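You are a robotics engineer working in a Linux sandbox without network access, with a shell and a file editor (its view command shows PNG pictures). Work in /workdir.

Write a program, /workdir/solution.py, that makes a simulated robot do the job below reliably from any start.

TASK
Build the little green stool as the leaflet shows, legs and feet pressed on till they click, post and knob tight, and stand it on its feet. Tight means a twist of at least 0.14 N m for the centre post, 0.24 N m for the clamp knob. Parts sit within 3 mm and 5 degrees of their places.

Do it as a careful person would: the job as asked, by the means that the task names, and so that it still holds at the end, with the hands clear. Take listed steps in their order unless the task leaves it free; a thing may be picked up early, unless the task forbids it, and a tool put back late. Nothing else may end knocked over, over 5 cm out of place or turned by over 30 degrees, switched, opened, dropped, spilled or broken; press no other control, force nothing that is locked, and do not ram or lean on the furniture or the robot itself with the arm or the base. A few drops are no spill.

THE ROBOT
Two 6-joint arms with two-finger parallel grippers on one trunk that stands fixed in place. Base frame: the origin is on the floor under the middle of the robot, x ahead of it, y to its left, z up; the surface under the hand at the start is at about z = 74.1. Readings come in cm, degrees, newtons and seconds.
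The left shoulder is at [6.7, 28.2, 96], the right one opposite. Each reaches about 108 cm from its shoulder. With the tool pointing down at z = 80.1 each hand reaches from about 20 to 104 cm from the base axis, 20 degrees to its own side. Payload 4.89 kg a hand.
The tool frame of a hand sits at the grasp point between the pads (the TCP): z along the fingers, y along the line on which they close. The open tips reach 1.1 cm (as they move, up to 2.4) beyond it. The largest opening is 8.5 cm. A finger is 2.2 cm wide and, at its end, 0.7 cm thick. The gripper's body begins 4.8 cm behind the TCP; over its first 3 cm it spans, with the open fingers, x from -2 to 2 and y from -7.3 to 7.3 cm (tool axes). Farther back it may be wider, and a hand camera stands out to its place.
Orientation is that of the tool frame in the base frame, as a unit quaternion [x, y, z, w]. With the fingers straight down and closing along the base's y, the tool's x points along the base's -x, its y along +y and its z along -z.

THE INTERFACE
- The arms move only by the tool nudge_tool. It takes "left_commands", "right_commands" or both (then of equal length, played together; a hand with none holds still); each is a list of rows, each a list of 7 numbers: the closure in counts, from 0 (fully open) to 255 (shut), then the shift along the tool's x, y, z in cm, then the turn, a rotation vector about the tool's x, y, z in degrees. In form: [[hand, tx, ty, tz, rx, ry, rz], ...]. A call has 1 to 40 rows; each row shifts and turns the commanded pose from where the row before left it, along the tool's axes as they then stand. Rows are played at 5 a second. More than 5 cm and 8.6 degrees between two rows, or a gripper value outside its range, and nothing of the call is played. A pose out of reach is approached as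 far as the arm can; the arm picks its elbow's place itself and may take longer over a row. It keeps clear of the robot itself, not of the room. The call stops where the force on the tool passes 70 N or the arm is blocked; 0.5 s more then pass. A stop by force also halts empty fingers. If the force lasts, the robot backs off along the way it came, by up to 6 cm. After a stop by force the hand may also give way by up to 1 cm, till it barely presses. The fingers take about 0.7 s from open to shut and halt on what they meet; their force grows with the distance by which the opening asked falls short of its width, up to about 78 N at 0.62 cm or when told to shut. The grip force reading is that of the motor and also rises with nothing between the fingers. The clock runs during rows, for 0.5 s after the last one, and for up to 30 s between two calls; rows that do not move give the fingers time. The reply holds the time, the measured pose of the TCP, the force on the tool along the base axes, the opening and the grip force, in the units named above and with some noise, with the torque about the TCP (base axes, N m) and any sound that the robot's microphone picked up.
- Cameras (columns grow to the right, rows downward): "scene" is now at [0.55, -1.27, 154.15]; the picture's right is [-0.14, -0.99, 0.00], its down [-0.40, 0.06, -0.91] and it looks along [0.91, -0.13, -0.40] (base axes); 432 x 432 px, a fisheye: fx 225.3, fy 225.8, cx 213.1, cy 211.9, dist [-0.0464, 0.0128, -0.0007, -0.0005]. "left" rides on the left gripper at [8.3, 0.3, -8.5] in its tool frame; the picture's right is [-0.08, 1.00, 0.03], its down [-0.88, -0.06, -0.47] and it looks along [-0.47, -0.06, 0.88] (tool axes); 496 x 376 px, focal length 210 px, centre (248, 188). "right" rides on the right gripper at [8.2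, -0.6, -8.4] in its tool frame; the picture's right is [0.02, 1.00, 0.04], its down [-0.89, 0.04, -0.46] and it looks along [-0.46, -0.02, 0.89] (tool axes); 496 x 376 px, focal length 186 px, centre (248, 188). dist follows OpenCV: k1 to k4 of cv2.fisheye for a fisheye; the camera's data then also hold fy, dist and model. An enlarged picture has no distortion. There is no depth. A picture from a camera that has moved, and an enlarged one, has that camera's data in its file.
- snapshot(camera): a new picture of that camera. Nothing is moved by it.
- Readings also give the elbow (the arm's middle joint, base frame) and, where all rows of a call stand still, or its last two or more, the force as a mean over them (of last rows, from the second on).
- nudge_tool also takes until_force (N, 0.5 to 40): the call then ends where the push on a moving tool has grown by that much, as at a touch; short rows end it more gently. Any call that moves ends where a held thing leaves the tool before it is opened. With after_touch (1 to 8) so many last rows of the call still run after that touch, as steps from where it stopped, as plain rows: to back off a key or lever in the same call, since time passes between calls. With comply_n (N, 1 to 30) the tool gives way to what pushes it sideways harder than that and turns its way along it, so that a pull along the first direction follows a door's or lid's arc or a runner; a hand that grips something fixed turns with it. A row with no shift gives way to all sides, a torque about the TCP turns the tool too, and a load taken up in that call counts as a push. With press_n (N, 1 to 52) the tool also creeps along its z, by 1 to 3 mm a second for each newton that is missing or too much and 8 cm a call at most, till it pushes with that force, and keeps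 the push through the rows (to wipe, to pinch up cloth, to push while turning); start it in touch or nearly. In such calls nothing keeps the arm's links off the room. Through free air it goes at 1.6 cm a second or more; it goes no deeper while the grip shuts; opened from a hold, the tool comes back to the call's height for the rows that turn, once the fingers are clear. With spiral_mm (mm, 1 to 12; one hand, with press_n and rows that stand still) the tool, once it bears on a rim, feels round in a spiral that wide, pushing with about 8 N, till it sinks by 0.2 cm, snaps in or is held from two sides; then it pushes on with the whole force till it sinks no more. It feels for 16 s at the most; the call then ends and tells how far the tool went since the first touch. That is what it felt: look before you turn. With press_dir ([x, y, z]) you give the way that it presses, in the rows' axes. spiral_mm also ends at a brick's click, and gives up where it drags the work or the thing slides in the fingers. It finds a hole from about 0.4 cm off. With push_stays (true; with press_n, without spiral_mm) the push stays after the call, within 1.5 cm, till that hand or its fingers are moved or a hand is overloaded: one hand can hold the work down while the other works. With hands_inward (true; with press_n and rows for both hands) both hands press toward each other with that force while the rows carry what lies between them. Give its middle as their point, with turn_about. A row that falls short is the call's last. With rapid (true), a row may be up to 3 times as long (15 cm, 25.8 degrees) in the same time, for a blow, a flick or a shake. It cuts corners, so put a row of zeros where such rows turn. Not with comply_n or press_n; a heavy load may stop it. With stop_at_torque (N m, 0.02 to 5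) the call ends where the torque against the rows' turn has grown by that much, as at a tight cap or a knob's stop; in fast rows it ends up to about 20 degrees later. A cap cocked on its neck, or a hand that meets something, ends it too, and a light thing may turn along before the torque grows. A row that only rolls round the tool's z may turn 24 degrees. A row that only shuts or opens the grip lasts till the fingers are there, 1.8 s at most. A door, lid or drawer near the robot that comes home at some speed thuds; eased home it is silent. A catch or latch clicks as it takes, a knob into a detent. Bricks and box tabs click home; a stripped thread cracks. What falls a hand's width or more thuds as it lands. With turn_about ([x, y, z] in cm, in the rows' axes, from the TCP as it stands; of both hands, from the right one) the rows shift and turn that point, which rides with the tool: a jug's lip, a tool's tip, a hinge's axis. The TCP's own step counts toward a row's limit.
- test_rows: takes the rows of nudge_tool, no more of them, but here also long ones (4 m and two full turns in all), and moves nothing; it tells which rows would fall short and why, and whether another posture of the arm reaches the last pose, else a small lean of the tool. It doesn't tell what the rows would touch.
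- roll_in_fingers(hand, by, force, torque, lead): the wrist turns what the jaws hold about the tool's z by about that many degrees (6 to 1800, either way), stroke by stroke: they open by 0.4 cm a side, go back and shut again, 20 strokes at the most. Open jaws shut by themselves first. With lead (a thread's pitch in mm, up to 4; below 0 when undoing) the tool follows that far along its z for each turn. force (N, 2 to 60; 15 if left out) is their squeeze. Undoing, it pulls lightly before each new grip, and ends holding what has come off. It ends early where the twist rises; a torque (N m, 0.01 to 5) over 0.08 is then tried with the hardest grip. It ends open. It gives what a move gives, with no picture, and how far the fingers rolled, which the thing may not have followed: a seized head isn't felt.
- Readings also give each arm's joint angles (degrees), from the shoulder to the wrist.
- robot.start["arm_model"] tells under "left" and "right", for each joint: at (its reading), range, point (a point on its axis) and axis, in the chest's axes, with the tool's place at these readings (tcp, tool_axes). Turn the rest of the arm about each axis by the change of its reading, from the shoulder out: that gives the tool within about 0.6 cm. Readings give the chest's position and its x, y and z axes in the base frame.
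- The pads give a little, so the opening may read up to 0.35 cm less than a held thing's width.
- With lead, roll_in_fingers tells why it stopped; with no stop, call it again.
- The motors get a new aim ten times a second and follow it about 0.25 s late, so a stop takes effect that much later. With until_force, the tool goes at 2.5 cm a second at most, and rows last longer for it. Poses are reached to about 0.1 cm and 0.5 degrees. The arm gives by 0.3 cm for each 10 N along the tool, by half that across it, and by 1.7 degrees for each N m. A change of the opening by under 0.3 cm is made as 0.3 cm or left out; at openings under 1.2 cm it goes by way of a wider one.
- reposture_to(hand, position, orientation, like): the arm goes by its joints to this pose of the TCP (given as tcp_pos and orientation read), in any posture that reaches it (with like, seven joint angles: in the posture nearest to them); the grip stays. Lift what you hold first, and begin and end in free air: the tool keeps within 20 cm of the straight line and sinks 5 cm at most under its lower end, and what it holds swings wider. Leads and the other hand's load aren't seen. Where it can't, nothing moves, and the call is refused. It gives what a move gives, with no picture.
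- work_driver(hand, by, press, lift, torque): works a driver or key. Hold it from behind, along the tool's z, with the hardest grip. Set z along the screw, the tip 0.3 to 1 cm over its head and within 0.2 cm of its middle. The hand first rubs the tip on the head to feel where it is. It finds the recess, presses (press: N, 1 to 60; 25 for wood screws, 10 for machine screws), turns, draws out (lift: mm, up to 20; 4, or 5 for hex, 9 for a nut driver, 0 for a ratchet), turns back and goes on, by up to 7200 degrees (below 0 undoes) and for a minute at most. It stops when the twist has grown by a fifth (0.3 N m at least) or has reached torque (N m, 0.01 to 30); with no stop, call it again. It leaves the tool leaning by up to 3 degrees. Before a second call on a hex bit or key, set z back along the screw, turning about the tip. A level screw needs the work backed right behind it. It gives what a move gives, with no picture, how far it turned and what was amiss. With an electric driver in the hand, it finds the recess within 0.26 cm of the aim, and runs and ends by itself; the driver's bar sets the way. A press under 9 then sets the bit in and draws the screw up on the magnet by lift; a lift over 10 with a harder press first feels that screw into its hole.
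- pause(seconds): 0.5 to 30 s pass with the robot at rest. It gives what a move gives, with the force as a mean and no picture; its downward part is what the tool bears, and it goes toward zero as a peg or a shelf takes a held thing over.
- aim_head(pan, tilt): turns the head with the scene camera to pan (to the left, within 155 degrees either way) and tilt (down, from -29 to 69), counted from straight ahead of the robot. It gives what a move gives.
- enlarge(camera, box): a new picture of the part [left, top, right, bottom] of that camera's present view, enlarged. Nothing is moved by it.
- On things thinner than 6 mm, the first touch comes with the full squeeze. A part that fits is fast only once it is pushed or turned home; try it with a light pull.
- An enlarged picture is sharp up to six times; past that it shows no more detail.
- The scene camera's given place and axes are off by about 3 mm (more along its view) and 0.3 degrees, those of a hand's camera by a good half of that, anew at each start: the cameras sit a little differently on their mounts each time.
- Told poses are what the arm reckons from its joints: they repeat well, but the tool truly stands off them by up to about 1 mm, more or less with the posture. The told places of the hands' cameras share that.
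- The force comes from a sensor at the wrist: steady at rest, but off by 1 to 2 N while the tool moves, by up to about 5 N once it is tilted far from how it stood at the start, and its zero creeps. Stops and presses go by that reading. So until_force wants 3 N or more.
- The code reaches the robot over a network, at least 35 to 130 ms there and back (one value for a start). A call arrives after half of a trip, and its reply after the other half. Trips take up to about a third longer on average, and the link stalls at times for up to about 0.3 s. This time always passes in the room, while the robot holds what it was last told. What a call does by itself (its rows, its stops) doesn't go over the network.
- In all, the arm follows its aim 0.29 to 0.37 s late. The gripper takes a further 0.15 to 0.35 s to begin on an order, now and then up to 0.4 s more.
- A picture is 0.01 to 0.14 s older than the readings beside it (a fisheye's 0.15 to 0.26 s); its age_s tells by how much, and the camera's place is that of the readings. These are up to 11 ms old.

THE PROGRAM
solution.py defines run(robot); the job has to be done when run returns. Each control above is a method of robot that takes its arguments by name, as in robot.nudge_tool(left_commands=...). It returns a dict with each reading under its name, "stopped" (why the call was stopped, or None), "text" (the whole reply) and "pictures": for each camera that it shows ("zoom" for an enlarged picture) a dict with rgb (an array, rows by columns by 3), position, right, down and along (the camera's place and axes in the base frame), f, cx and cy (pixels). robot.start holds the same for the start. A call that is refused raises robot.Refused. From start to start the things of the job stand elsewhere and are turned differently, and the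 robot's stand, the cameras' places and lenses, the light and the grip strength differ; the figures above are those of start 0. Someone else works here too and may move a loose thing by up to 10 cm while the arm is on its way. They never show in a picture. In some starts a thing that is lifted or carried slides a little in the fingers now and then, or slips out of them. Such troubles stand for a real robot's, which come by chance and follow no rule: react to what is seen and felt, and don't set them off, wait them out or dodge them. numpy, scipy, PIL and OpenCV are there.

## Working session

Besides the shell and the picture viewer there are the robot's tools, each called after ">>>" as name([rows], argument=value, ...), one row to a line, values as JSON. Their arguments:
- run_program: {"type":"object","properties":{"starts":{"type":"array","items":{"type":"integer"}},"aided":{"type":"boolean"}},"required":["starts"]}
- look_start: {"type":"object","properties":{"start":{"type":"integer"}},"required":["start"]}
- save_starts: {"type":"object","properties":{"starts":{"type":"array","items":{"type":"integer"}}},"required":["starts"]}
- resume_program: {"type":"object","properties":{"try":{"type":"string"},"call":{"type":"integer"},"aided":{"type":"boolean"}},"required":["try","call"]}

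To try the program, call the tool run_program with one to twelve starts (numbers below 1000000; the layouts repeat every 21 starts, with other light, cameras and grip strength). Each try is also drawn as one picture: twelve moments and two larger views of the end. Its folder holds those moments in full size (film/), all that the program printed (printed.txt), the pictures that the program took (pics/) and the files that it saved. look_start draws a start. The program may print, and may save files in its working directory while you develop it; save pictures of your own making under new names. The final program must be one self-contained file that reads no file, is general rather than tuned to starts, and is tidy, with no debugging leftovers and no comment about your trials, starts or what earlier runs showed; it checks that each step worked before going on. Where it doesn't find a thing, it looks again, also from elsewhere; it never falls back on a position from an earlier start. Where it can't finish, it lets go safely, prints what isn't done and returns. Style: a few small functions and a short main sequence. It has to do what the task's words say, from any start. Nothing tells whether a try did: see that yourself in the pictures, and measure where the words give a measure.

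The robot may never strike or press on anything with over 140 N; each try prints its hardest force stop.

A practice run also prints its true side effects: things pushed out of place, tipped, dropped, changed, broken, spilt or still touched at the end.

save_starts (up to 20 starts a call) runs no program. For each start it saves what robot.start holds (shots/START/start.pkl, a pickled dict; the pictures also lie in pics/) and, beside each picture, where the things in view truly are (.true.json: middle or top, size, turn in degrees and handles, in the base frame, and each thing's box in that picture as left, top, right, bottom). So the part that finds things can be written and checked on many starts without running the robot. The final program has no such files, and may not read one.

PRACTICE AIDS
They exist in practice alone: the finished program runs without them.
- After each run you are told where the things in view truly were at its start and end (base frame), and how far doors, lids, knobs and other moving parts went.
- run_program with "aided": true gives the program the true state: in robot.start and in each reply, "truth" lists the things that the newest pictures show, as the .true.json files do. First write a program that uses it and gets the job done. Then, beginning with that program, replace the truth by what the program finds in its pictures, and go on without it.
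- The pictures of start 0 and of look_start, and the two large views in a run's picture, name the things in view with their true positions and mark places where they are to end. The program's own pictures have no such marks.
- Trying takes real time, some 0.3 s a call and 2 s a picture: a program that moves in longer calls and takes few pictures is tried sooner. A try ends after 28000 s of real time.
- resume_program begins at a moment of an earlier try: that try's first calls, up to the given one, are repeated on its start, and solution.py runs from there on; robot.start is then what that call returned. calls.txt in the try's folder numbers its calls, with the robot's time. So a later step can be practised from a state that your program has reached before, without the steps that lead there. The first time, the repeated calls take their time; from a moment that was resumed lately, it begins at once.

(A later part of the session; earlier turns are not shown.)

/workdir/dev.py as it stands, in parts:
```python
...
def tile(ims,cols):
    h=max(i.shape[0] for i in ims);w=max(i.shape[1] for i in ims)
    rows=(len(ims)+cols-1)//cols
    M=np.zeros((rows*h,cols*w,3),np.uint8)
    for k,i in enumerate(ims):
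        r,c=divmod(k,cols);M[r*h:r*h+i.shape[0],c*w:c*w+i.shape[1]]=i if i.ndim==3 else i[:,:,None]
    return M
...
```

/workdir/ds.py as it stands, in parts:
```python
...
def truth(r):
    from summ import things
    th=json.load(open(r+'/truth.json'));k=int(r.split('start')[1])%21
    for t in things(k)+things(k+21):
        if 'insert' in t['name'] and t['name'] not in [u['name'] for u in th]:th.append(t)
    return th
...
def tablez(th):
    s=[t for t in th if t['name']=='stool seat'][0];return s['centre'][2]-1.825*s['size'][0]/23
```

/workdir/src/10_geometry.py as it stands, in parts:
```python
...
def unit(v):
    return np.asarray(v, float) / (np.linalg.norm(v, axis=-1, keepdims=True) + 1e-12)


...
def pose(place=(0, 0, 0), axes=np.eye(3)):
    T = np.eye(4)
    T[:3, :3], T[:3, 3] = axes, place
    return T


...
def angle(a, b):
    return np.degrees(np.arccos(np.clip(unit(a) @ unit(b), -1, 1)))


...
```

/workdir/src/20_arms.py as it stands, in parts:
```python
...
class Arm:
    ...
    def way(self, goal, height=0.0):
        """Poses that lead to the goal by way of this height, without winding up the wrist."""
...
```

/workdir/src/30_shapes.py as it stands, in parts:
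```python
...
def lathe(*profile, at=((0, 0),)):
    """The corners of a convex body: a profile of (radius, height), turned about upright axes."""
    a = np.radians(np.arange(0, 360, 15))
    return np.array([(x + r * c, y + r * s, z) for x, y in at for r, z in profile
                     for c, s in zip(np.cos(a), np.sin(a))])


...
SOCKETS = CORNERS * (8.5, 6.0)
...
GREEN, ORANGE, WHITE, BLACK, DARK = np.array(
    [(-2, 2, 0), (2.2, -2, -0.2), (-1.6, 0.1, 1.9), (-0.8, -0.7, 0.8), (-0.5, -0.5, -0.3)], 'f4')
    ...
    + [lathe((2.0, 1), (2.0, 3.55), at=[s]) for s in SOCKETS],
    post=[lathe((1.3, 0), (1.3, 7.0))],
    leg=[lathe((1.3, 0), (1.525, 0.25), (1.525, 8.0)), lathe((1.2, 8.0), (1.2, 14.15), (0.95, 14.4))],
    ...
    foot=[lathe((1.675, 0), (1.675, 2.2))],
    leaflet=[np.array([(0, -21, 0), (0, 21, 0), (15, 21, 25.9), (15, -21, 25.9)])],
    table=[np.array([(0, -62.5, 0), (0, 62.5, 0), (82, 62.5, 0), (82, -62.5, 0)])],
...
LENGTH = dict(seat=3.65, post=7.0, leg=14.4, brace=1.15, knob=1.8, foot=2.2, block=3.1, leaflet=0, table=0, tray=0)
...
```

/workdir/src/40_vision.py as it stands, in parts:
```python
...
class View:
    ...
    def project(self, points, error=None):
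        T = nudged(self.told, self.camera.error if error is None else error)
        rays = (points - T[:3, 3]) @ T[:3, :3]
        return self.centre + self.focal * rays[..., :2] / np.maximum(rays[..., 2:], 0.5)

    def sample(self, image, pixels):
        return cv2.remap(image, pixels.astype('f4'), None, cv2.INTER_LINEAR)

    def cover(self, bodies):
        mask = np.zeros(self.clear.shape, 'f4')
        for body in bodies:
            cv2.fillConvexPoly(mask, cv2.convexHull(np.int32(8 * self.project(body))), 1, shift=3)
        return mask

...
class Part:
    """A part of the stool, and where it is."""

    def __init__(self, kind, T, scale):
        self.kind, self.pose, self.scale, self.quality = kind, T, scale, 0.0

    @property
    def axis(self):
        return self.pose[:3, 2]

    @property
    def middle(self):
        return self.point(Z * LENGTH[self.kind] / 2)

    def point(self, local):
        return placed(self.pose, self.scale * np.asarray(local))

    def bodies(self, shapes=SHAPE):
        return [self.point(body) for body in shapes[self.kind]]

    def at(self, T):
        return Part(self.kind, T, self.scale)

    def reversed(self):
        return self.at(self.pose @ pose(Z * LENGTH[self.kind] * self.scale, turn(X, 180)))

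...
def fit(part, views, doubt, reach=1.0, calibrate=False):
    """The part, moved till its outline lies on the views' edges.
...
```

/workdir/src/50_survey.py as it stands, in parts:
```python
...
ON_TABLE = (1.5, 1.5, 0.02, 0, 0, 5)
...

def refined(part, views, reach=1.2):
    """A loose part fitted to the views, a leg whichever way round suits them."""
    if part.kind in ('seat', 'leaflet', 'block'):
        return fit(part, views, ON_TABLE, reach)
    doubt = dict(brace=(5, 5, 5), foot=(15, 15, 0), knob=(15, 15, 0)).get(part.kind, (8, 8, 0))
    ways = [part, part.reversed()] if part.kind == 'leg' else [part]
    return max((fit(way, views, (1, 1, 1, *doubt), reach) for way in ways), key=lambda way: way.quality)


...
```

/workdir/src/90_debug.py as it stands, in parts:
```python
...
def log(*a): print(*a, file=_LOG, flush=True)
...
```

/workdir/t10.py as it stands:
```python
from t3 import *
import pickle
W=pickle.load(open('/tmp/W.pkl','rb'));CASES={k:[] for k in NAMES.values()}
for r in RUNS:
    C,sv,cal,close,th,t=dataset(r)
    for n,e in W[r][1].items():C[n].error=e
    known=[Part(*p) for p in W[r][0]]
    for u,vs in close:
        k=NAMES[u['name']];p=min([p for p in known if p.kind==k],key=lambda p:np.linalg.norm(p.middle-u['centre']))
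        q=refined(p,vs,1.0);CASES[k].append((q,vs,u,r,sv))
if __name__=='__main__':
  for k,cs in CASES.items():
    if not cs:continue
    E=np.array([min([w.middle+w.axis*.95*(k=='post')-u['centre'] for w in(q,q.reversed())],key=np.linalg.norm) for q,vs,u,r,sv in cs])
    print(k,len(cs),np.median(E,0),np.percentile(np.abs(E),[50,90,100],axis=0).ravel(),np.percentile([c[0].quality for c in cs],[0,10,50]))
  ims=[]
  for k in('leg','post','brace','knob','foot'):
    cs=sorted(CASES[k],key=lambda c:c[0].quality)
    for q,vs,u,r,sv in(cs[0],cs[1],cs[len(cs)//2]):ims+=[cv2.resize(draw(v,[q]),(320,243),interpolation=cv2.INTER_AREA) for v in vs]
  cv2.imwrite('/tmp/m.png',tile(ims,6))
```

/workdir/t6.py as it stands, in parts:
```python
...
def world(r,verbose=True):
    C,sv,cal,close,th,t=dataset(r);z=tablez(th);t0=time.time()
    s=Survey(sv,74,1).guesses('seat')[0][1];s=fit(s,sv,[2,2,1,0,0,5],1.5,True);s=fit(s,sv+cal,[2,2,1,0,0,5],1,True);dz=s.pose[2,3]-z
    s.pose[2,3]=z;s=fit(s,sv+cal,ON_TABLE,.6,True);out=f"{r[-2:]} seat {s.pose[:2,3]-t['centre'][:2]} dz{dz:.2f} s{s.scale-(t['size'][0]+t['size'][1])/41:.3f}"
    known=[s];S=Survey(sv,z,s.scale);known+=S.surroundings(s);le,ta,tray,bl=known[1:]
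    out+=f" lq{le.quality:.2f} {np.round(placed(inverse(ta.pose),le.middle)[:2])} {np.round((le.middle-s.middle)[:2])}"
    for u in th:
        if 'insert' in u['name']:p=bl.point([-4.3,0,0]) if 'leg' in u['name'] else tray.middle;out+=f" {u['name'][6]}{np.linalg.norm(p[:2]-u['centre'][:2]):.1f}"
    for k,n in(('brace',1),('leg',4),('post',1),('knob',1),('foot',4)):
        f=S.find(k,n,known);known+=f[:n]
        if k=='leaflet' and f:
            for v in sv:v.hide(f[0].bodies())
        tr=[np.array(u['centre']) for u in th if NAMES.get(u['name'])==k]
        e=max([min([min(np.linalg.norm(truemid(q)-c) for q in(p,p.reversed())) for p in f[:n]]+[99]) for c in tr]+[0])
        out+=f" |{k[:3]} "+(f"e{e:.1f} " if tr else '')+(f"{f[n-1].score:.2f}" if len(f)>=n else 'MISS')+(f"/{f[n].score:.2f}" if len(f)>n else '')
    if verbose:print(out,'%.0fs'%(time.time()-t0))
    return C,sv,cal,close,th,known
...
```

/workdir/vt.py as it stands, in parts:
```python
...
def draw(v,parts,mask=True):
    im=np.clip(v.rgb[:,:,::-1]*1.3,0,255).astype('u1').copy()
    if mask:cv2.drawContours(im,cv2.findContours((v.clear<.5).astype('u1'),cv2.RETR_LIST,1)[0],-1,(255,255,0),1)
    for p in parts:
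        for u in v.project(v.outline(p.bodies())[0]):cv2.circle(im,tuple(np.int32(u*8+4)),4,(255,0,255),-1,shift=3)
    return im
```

```bash
cd /workdir && python - <<'E'
s=open('src/30_shapes.py').read()
old=s[s.index("    post=[lathe((1.3, 0), (1.3, 7.0))],"):s.index("    leaflet=[np.array([(0, -21, 0)")]
new='''    post=[lathe((1.23, 0.1), (1.23, 6.8))],
    leg=[lathe((1.22, 0.05), (1.47, 0.3), (1.47, 8.1)), lathe((1.13, 8.1), (1.13, 14.05), (0.88, 14.3))],
    brace=[lathe((2.04, 0.6), (2.04, 0.95), at=[s]) for s in SOCKETS] + [lathe((1.7, 0.6), (1.7, 0.95))]
    + [lathe((0.9, 0.6), (0.9, 0.95), at=[s, -s]) for s in SOCKETS[:2]],
    knob=[lathe((1.69, 0), (1.69, 1.45), (1.55, 1.68))],
    foot=[lathe((1.72, 0.05), (1.72, 2.05))],
'''
s=s.replace(old,new)
open('src/30_shapes.py','w').write(s)
s=open('src/50_survey.py').read()
old=s[s.index("def refined"):s.index("def gap")]
new='''def stud_shows(post, views):
    """How strongly the views show a dark stud at the post's upper end."""
    line, total = post.point(np.outer(np.linspace(7.3, 8.6, 8), Z)), 0.0
    for view in views:
        aside = 0.85 * unit(np.cross(post.axis, post.middle - view.told[:3, 3]))
        pixels = view.project(np.array([line - aside, line, line + aside]))
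        colour = np.log(view.sample(view.rgb, pixels) + 8)
        shown = view.sample(view.clear * (1 - view.cover(post.bodies())), pixels).min(0)
        total += shown @ np.clip(((colour[1] - colour[::2]) @ BLACK).min(0), 0, 0.5)
    return total


def refined(part, views, reach=1.2):
    """A loose part fitted to the views, whichever way round or up suits them."""
    if part.kind in ('leaflet', 'block'):
        return fit(part, views, ON_TABLE, reach)
    doubt = dict(seat=(2, 2, 5), brace=(5, 5, 5), foot=(15, 15, 0), knob=(15, 15, 0)).get(part.kind, (8, 8, 0))
    ways = [part, part.reversed()] if part.kind == 'leg' else [part]
    if part.kind in ('foot', 'knob') and not part.upright:
        ways.append(part.at(pose(part.middle - (LENGTH[part.kind] / 2 + 0.3) * Z)))
    along = 0.1 if part.kind == 'leg' and part.upright else 1
    best = max((fit(way, views, (1, 1, along, *doubt), reach) for way in ways),
               key=lambda way: way.quality + 0.1 * way.upright)
    if part.kind == 'post' and stud_shows(best.reversed(), views) > stud_shows(best, views):
        best.pose = best.reversed().pose
    return best


'''
s=s.replace(old,new)
open('src/50_survey.py','w').write(s)
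s=open('src/40_vision.py').read()
s=s.replace('''    @property
    def middle(self):''','''    @property
    def upright(self):
        return abs(self.axis[2]) > 0.75

    @property
    def middle(self):''')
open('src/40_vision.py','w').write(s)
s=open('t10.py').read()
s=s.replace("min([w.middle+w.axis*.95*(k=='post')-u['centre'] for w in(q,q.reversed())],key=np.linalg.norm)","q.middle+q.axis*.95*(k=='post')-u['centre']")
s=s.replace("  ims=[]\n","""    print('   bottoms',np.sort([np.vstack(q.bodies())[:,2].min()-tablez(truth(r)) for q,vs,u,r,sv in cs])[::1+len(cs)//25]);print('   tilt err',np.percentile([abs(angle(q.axis,Z)-u['tilt']) for q,vs,u,r,sv in cs],[50,90,100]))
  ims=[]\n""")
open('t10.py','w').write(s)
s=open('t6.py').read()
s=s.replace("for q in(p,p.reversed())","for q in(p,)")
open('t6.py','w').write(s)
E
python t6.py | sed 's/seat.*|bra/bra/'; python t10.py
```

```text
26 bra e0.2 0.53 |leg e0.3 0.61 |pos e0.2 0.59 |kno e0.3 0.55 |foo e0.4 0.42 4s
27 bra e0.2 0.54 |leg e0.7 0.40 |pos e0.2 0.51 |kno e0.0 0.53 |foo e0.2 0.50 4s
28 bra e0.2 0.50 |leg e0.2 0.39 |pos e0.2 0.54 |kno e0.1 0.54 |foo e0.2 0.32 4s
29 bra e0.2 0.52 |leg e0.7 0.28 |pos e0.4 0.54 |kno e0.1 0.67 |foo e0.3 0.34 4s
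30 bra e0.6 0.43 |leg e0.7 0.57 |pos e0.3 0.30 |kno e0.3 0.58 |foo e0.5 0.43 4s
31 bra e0.3 0.56 |leg e0.5 0.52 |pos e0.3 0.36 |kno e0.3 0.42 |foo e0.6 0.35 4s
32 bra e0.1 0.43 |leg e0.6 0.64 |pos e0.2 0.31 |kno e0.4 0.67 |foo e0.2 0.54 4s
33 bra e0.4 0.41 |leg e1.5 0.25 |pos e2.0 0.52 |kno e0.1 0.64 |foo e0.4 0.39 4s
34 bra e0.3 0.39 |leg e0.6 0.41 |pos e0.4 0.60 |kno e0.2 0.68 |foo e0.3 0.50 4s
35 bra e0.3 0.63 |leg e0.2 0.39 |pos e0.4 0.66 |kno e0.2 0.77 |foo e0.4 0.52 4s
36 bra e0.1 0.47 |leg e0.5 0.58 |pos e1.9 0.42 |kno e0.2 0.63 |foo e0.3 0.39 4s
37 bra e0.2 0.56 |leg e0.4 0.71 |pos e0.3 0.42 |kno e0.3 0.71 |foo e0.2 0.49 4s
38 bra e0.2 0.53 |leg e0.5 0.58 |pos e0.2 0.72 |kno e0.1 0.58 |foo e0.3 0.47 4s
39 bra e0.4 0.43 |leg e0.9 0.68 |pos e0.3 0.52 |kno e0.1 0.72 |foo e0.4 0.60 4s
40 bra e0.1 0.57 |leg e0.7 0.20 |pos e0.4 0.43 |kno e0.1 0.55 |foo e0.1 0.61 4s
41 bra e0.2 0.42 |leg e0.5 0.31 |pos e0.6 0.36 |kno e0.3 0.61 |foo e0.3 0.44 4s
42 bra e0.4 0.41 |leg e0.5 0.36 |pos e0.1 0.54 |kno e0.2 0.58 |foo e0.3 0.43 4s
43 bra e0.2 0.38 |leg e0.4 0.70 |pos e0.2 0.42 |kno e0.4 0.51 |foo e0.6 0.37 4s
45 bra e0.3 0.64 |leg e0.7 0.52 |pos e0.3 0.42 |kno e0.3 0.70 |foo e0.5 0.55 5s
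46 bra e0.3 0.52 |leg e0.6 0.62 |pos e0.5 0.63 |kno e0.4 0.58 |foo e0.3 0.38 4s
leg 44 [-0.01  0.    0.02] [0.05 0.08 0.09 0.12 0.18 0.22 0.28 0.3  0.39] [0.47 0.63 0.85]
   bottoms [-0.54 -0.05 -0.03 -0.02  0.03  0.12  0.12  0.13  0.14  0.17  0.2   0.24  0.51  0.56  0.68  0.71  0.73  0.8   0.82  0.83  0.89  0.92]
   tilt err [0.62 1.8  3.11]
post 14 [-0.04 -0.03 -0.03] [0.08 0.11 0.11 0.29 0.23 0.24 1.79 0.6  0.66] [0.64 0.72 0.78]
   bottoms [-0.18 -0.14 -0.13 -0.09 -0.03  0.02  0.64  0.64  0.66  0.7   0.7   0.74  0.75  1.48]
   tilt err [1.46 3.61 4.56]
knob 15 [-0.03 -0.   -0.19] [0.06 0.04 0.19 0.13 0.09 0.28 0.16 0.12 0.31] [0.83 0.87 0.91]
   bottoms [-0.37 -0.22  0.47  0.48  0.49  0.51  0.55  0.58  0.58  0.6   0.6   0.62  0.63  0.64  0.64]
   tilt err [2.11 3.97 4.32]
foot 73 [ 0.03 -0.02 -0.41] [0.05 0.05 0.41 0.13 0.13 0.53 0.19 0.21 0.58] [0.75 0.8  0.86]
   bottoms [-0.54 -0.37  0.16  0.19  0.2   0.21  0.21  0.22  0.23  0.23  0.24  0.24  0.24  0.25  0.25  0.26  0.27  0.28  0.29  0.29  0.3   0.31  0.33  0.35  0.42]
   tilt err [5.78 7.26 8.13]
brace 17 [ 0.08 -0.02 -0.09] [0.08 0.05 0.09 0.15 0.1  0.16 0.18 0.12 0.18] [0.49 0.79 0.85]
   bottoms [0.39 0.53 0.54 0.54 0.57 0.87 0.99 1.12 1.26 1.26 1.28 1.33 1.34 1.65 1.71 1.79 1.91]
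   tilt err [0.43 0.91 1.33]
```

```bash
cd /workdir && cat > t11.py <<'E'
from t10 import *
for k,opts in(('foot',[[(1.68,.05),(1.68,2.05)],[(1.68,.1),(1.68,2.0)],[(1.68,.1),(1.68,1.85),(1.5,2.1)],[(1.66,.1),(1.66,1.85),(1.45,2.15)],[(1.66,.1),(1.66,2.1)]]),('knob',[[(1.67,0),(1.67,1.45),(1.5,1.7)],[(1.67,0),(1.67,1.4),(1.4,1.7)]])):
  for o in opts:
    SHAPE[k]=[lathe(*o)];R=[]
    for q,vs,u,r,sv in CASES[k][::2]:
        q=refined(q,vs,.6);R.append([*(q.middle-u['centre']),abs(angle(q.axis,Z)-u['tilt']),q.quality])
    print(k,o,np.mean(R,0),np.std(R,0))
ims=[]
for q,vs,u,r,sv in CASES['post']:
    q=min((q,q.reversed()),key=lambda w:np.linalg.norm(w.middle+w.axis*.95-u['centre']))
    a=[stud_shows(w,V) for V in(vs,sv) for w in(q,q.reversed())];print(r[-2:],np.array(a))
    if a[0]<a[1]+2:ims+=[draw(v,[q]) for v in vs]
cv2.imwrite('/tmp/m.png',tile(ims,4))
E
python t11.py
```

```text
foot [(1.68, 0.05), (1.68, 2.05)] [ 0.02 -0.01 -0.29  1.81  0.96] [0.06 0.07 0.08 1.06 0.03]
foot [(1.68, 0.1), (1.68, 2.0)] [ 0.01 -0.01 -0.24  0.91  0.96] [0.06 0.07 0.08 0.63 0.04]
foot [(1.68, 0.1), (1.68, 1.85), (1.5, 2.1)] [-0.   -0.01 -0.07  1.7   0.92] [0.05 0.07 0.08 0.94 0.04]
foot [(1.66, 0.1), (1.66, 1.85), (1.45, 2.15)] [-0.02 -0.    0.    3.52  0.89] [0.06 0.07 0.08 1.04 0.05]
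foot [(1.66, 0.1), (1.66, 2.1)] [ 0.   -0.01 -0.27  0.9   0.96] [0.06 0.07 0.08 0.62 0.04]
knob [(1.67, 0), (1.67, 1.45), (1.5, 1.7)] [-0.03 -0.   -0.11  1.28  0.9 ] [0.08 0.07 0.07 0.75 0.05]
knob [(1.67, 0), (1.67, 1.4), (1.4, 1.7)] [-0.03  0.   -0.05  1.07  0.9 ] [0.08 0.07 0.07 0.65 0.05]
26 [2.08 0.   3.08 0.35]
27 [3.87 0.45 2.51 0.17]
28 [3.34 0.   4.26 0.  ]
30 [4.76 0.04 4.85 0.17]
32 [7.76 0.21 2.62 0.31]
33 [3.53 0.14 0.19 0.12]
34 [1.89 0.07 1.7  0.16]
36 [3.24 0.06 1.79 0.06]
37 [0.33 0.   0.   0.17]
38 [1.   0.17 1.08 0.14]
39 [3.21 4.31 0.31 0.29]
43 [4.1  0.   2.93 0.  ]
45 [4.13 0.01 0.77 0.03]
46 [6.46 0.14 3.99 0.  ]
```

View /tmp/m.png

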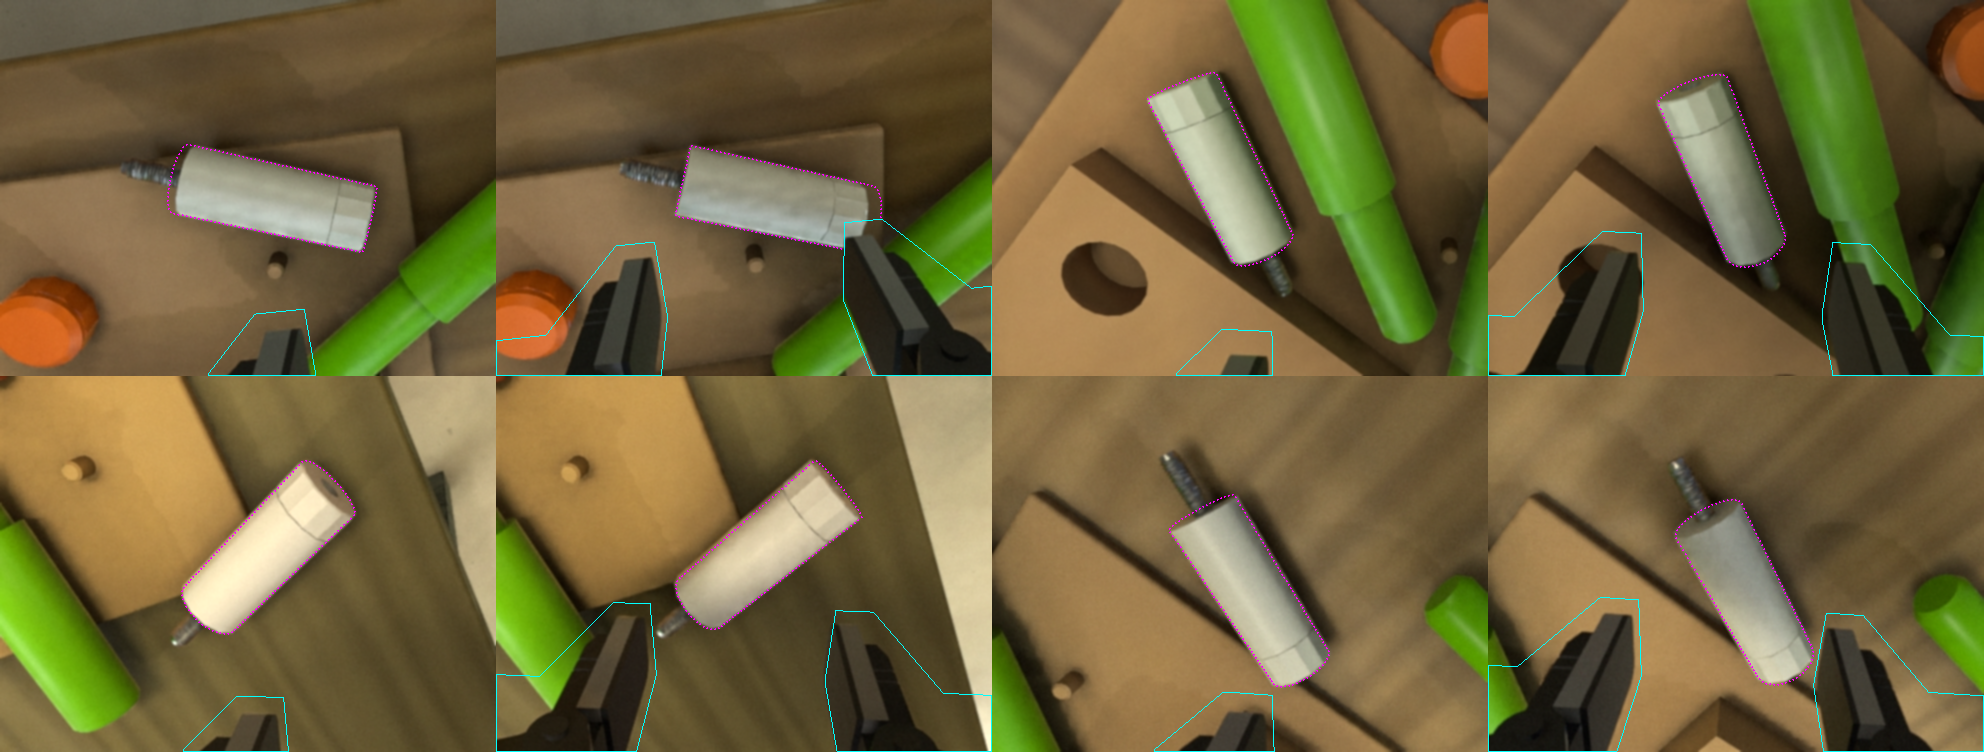

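```bash
cd /workdir && python - <<'E'
s=open('src/30_shapes.py').read()
s=s.replace("lathe((1.69, 0), (1.69, 1.45), (1.55, 1.68))","lathe((1.67, 0), (1.67, 1.4), (1.4, 1.7))").replace("lathe((1.72, 0.05), (1.72, 2.05))","lathe((1.68, -0.1), (1.68, 1.8))")
open('src/30_shapes.py','w').write(s)
s=open('src/50_survey.py').read()
old=s[s.index("def stud_shows"):s.index("def refined")]
new='''def stud_shows(post, views):
    """How strongly the views show a grey, ridged stud at the post's upper end."""
    line, total = post.point(np.outer(np.linspace(7.2, 8.7, 20), Z)), 0.0
    for view in views:
        aside = 0.7 * unit(np.cross(post.axis, post.middle - view.told[:3, 3]))
        pixels = view.project(np.array([line - aside, line, line + aside]))
        colour = np.log(view.sample(view.rgb, pixels) + 8)
        sign = colour @ (-1, 0, 1) + 2 * np.abs(np.gradient(colour[..., 1], axis=1))
        shown = view.sample(view.clear * (1 - view.cover(post.bodies())), pixels).min(0)
        total += shown @ np.clip((sign[1] - sign[::2]).min(0), 0, 0.4)
    return total


'''
s=s.replace(old,new)
open('src/50_survey.py','w').write(s)
s=open('t11.py').read()
s='from t10 import *\n'+s[s.index('ims=[]'):s.index("cv2.imwrite")]
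open('t11.py','w').write(s)
E
python t11.py
```

```text
26 [13.43  1.26  8.46  0.28]
27 [11.15  1.02  7.62  0.13]
28 [15.09  0.76  8.02  0.07]
30 [11.08  0.72 11.27  0.48]
32 [15.91  1.31  6.25  0.31]
33 [12.68  0.04  7.52  0.88]
34 [15.62  0.98  2.29  0.6 ]
36 [10.35  0.12  2.86  0.04]
37 [11.98  0.41  7.21  1.06]
38 [11.94  0.58  4.23  0.37]
39 [15.46  3.27  1.01  1.2 ]
43 [12.08  0.22  2.77  0.04]
45 [11.25  1.58  9.19  0.83]
46 [11.96  0.99  7.51  0.04]
```

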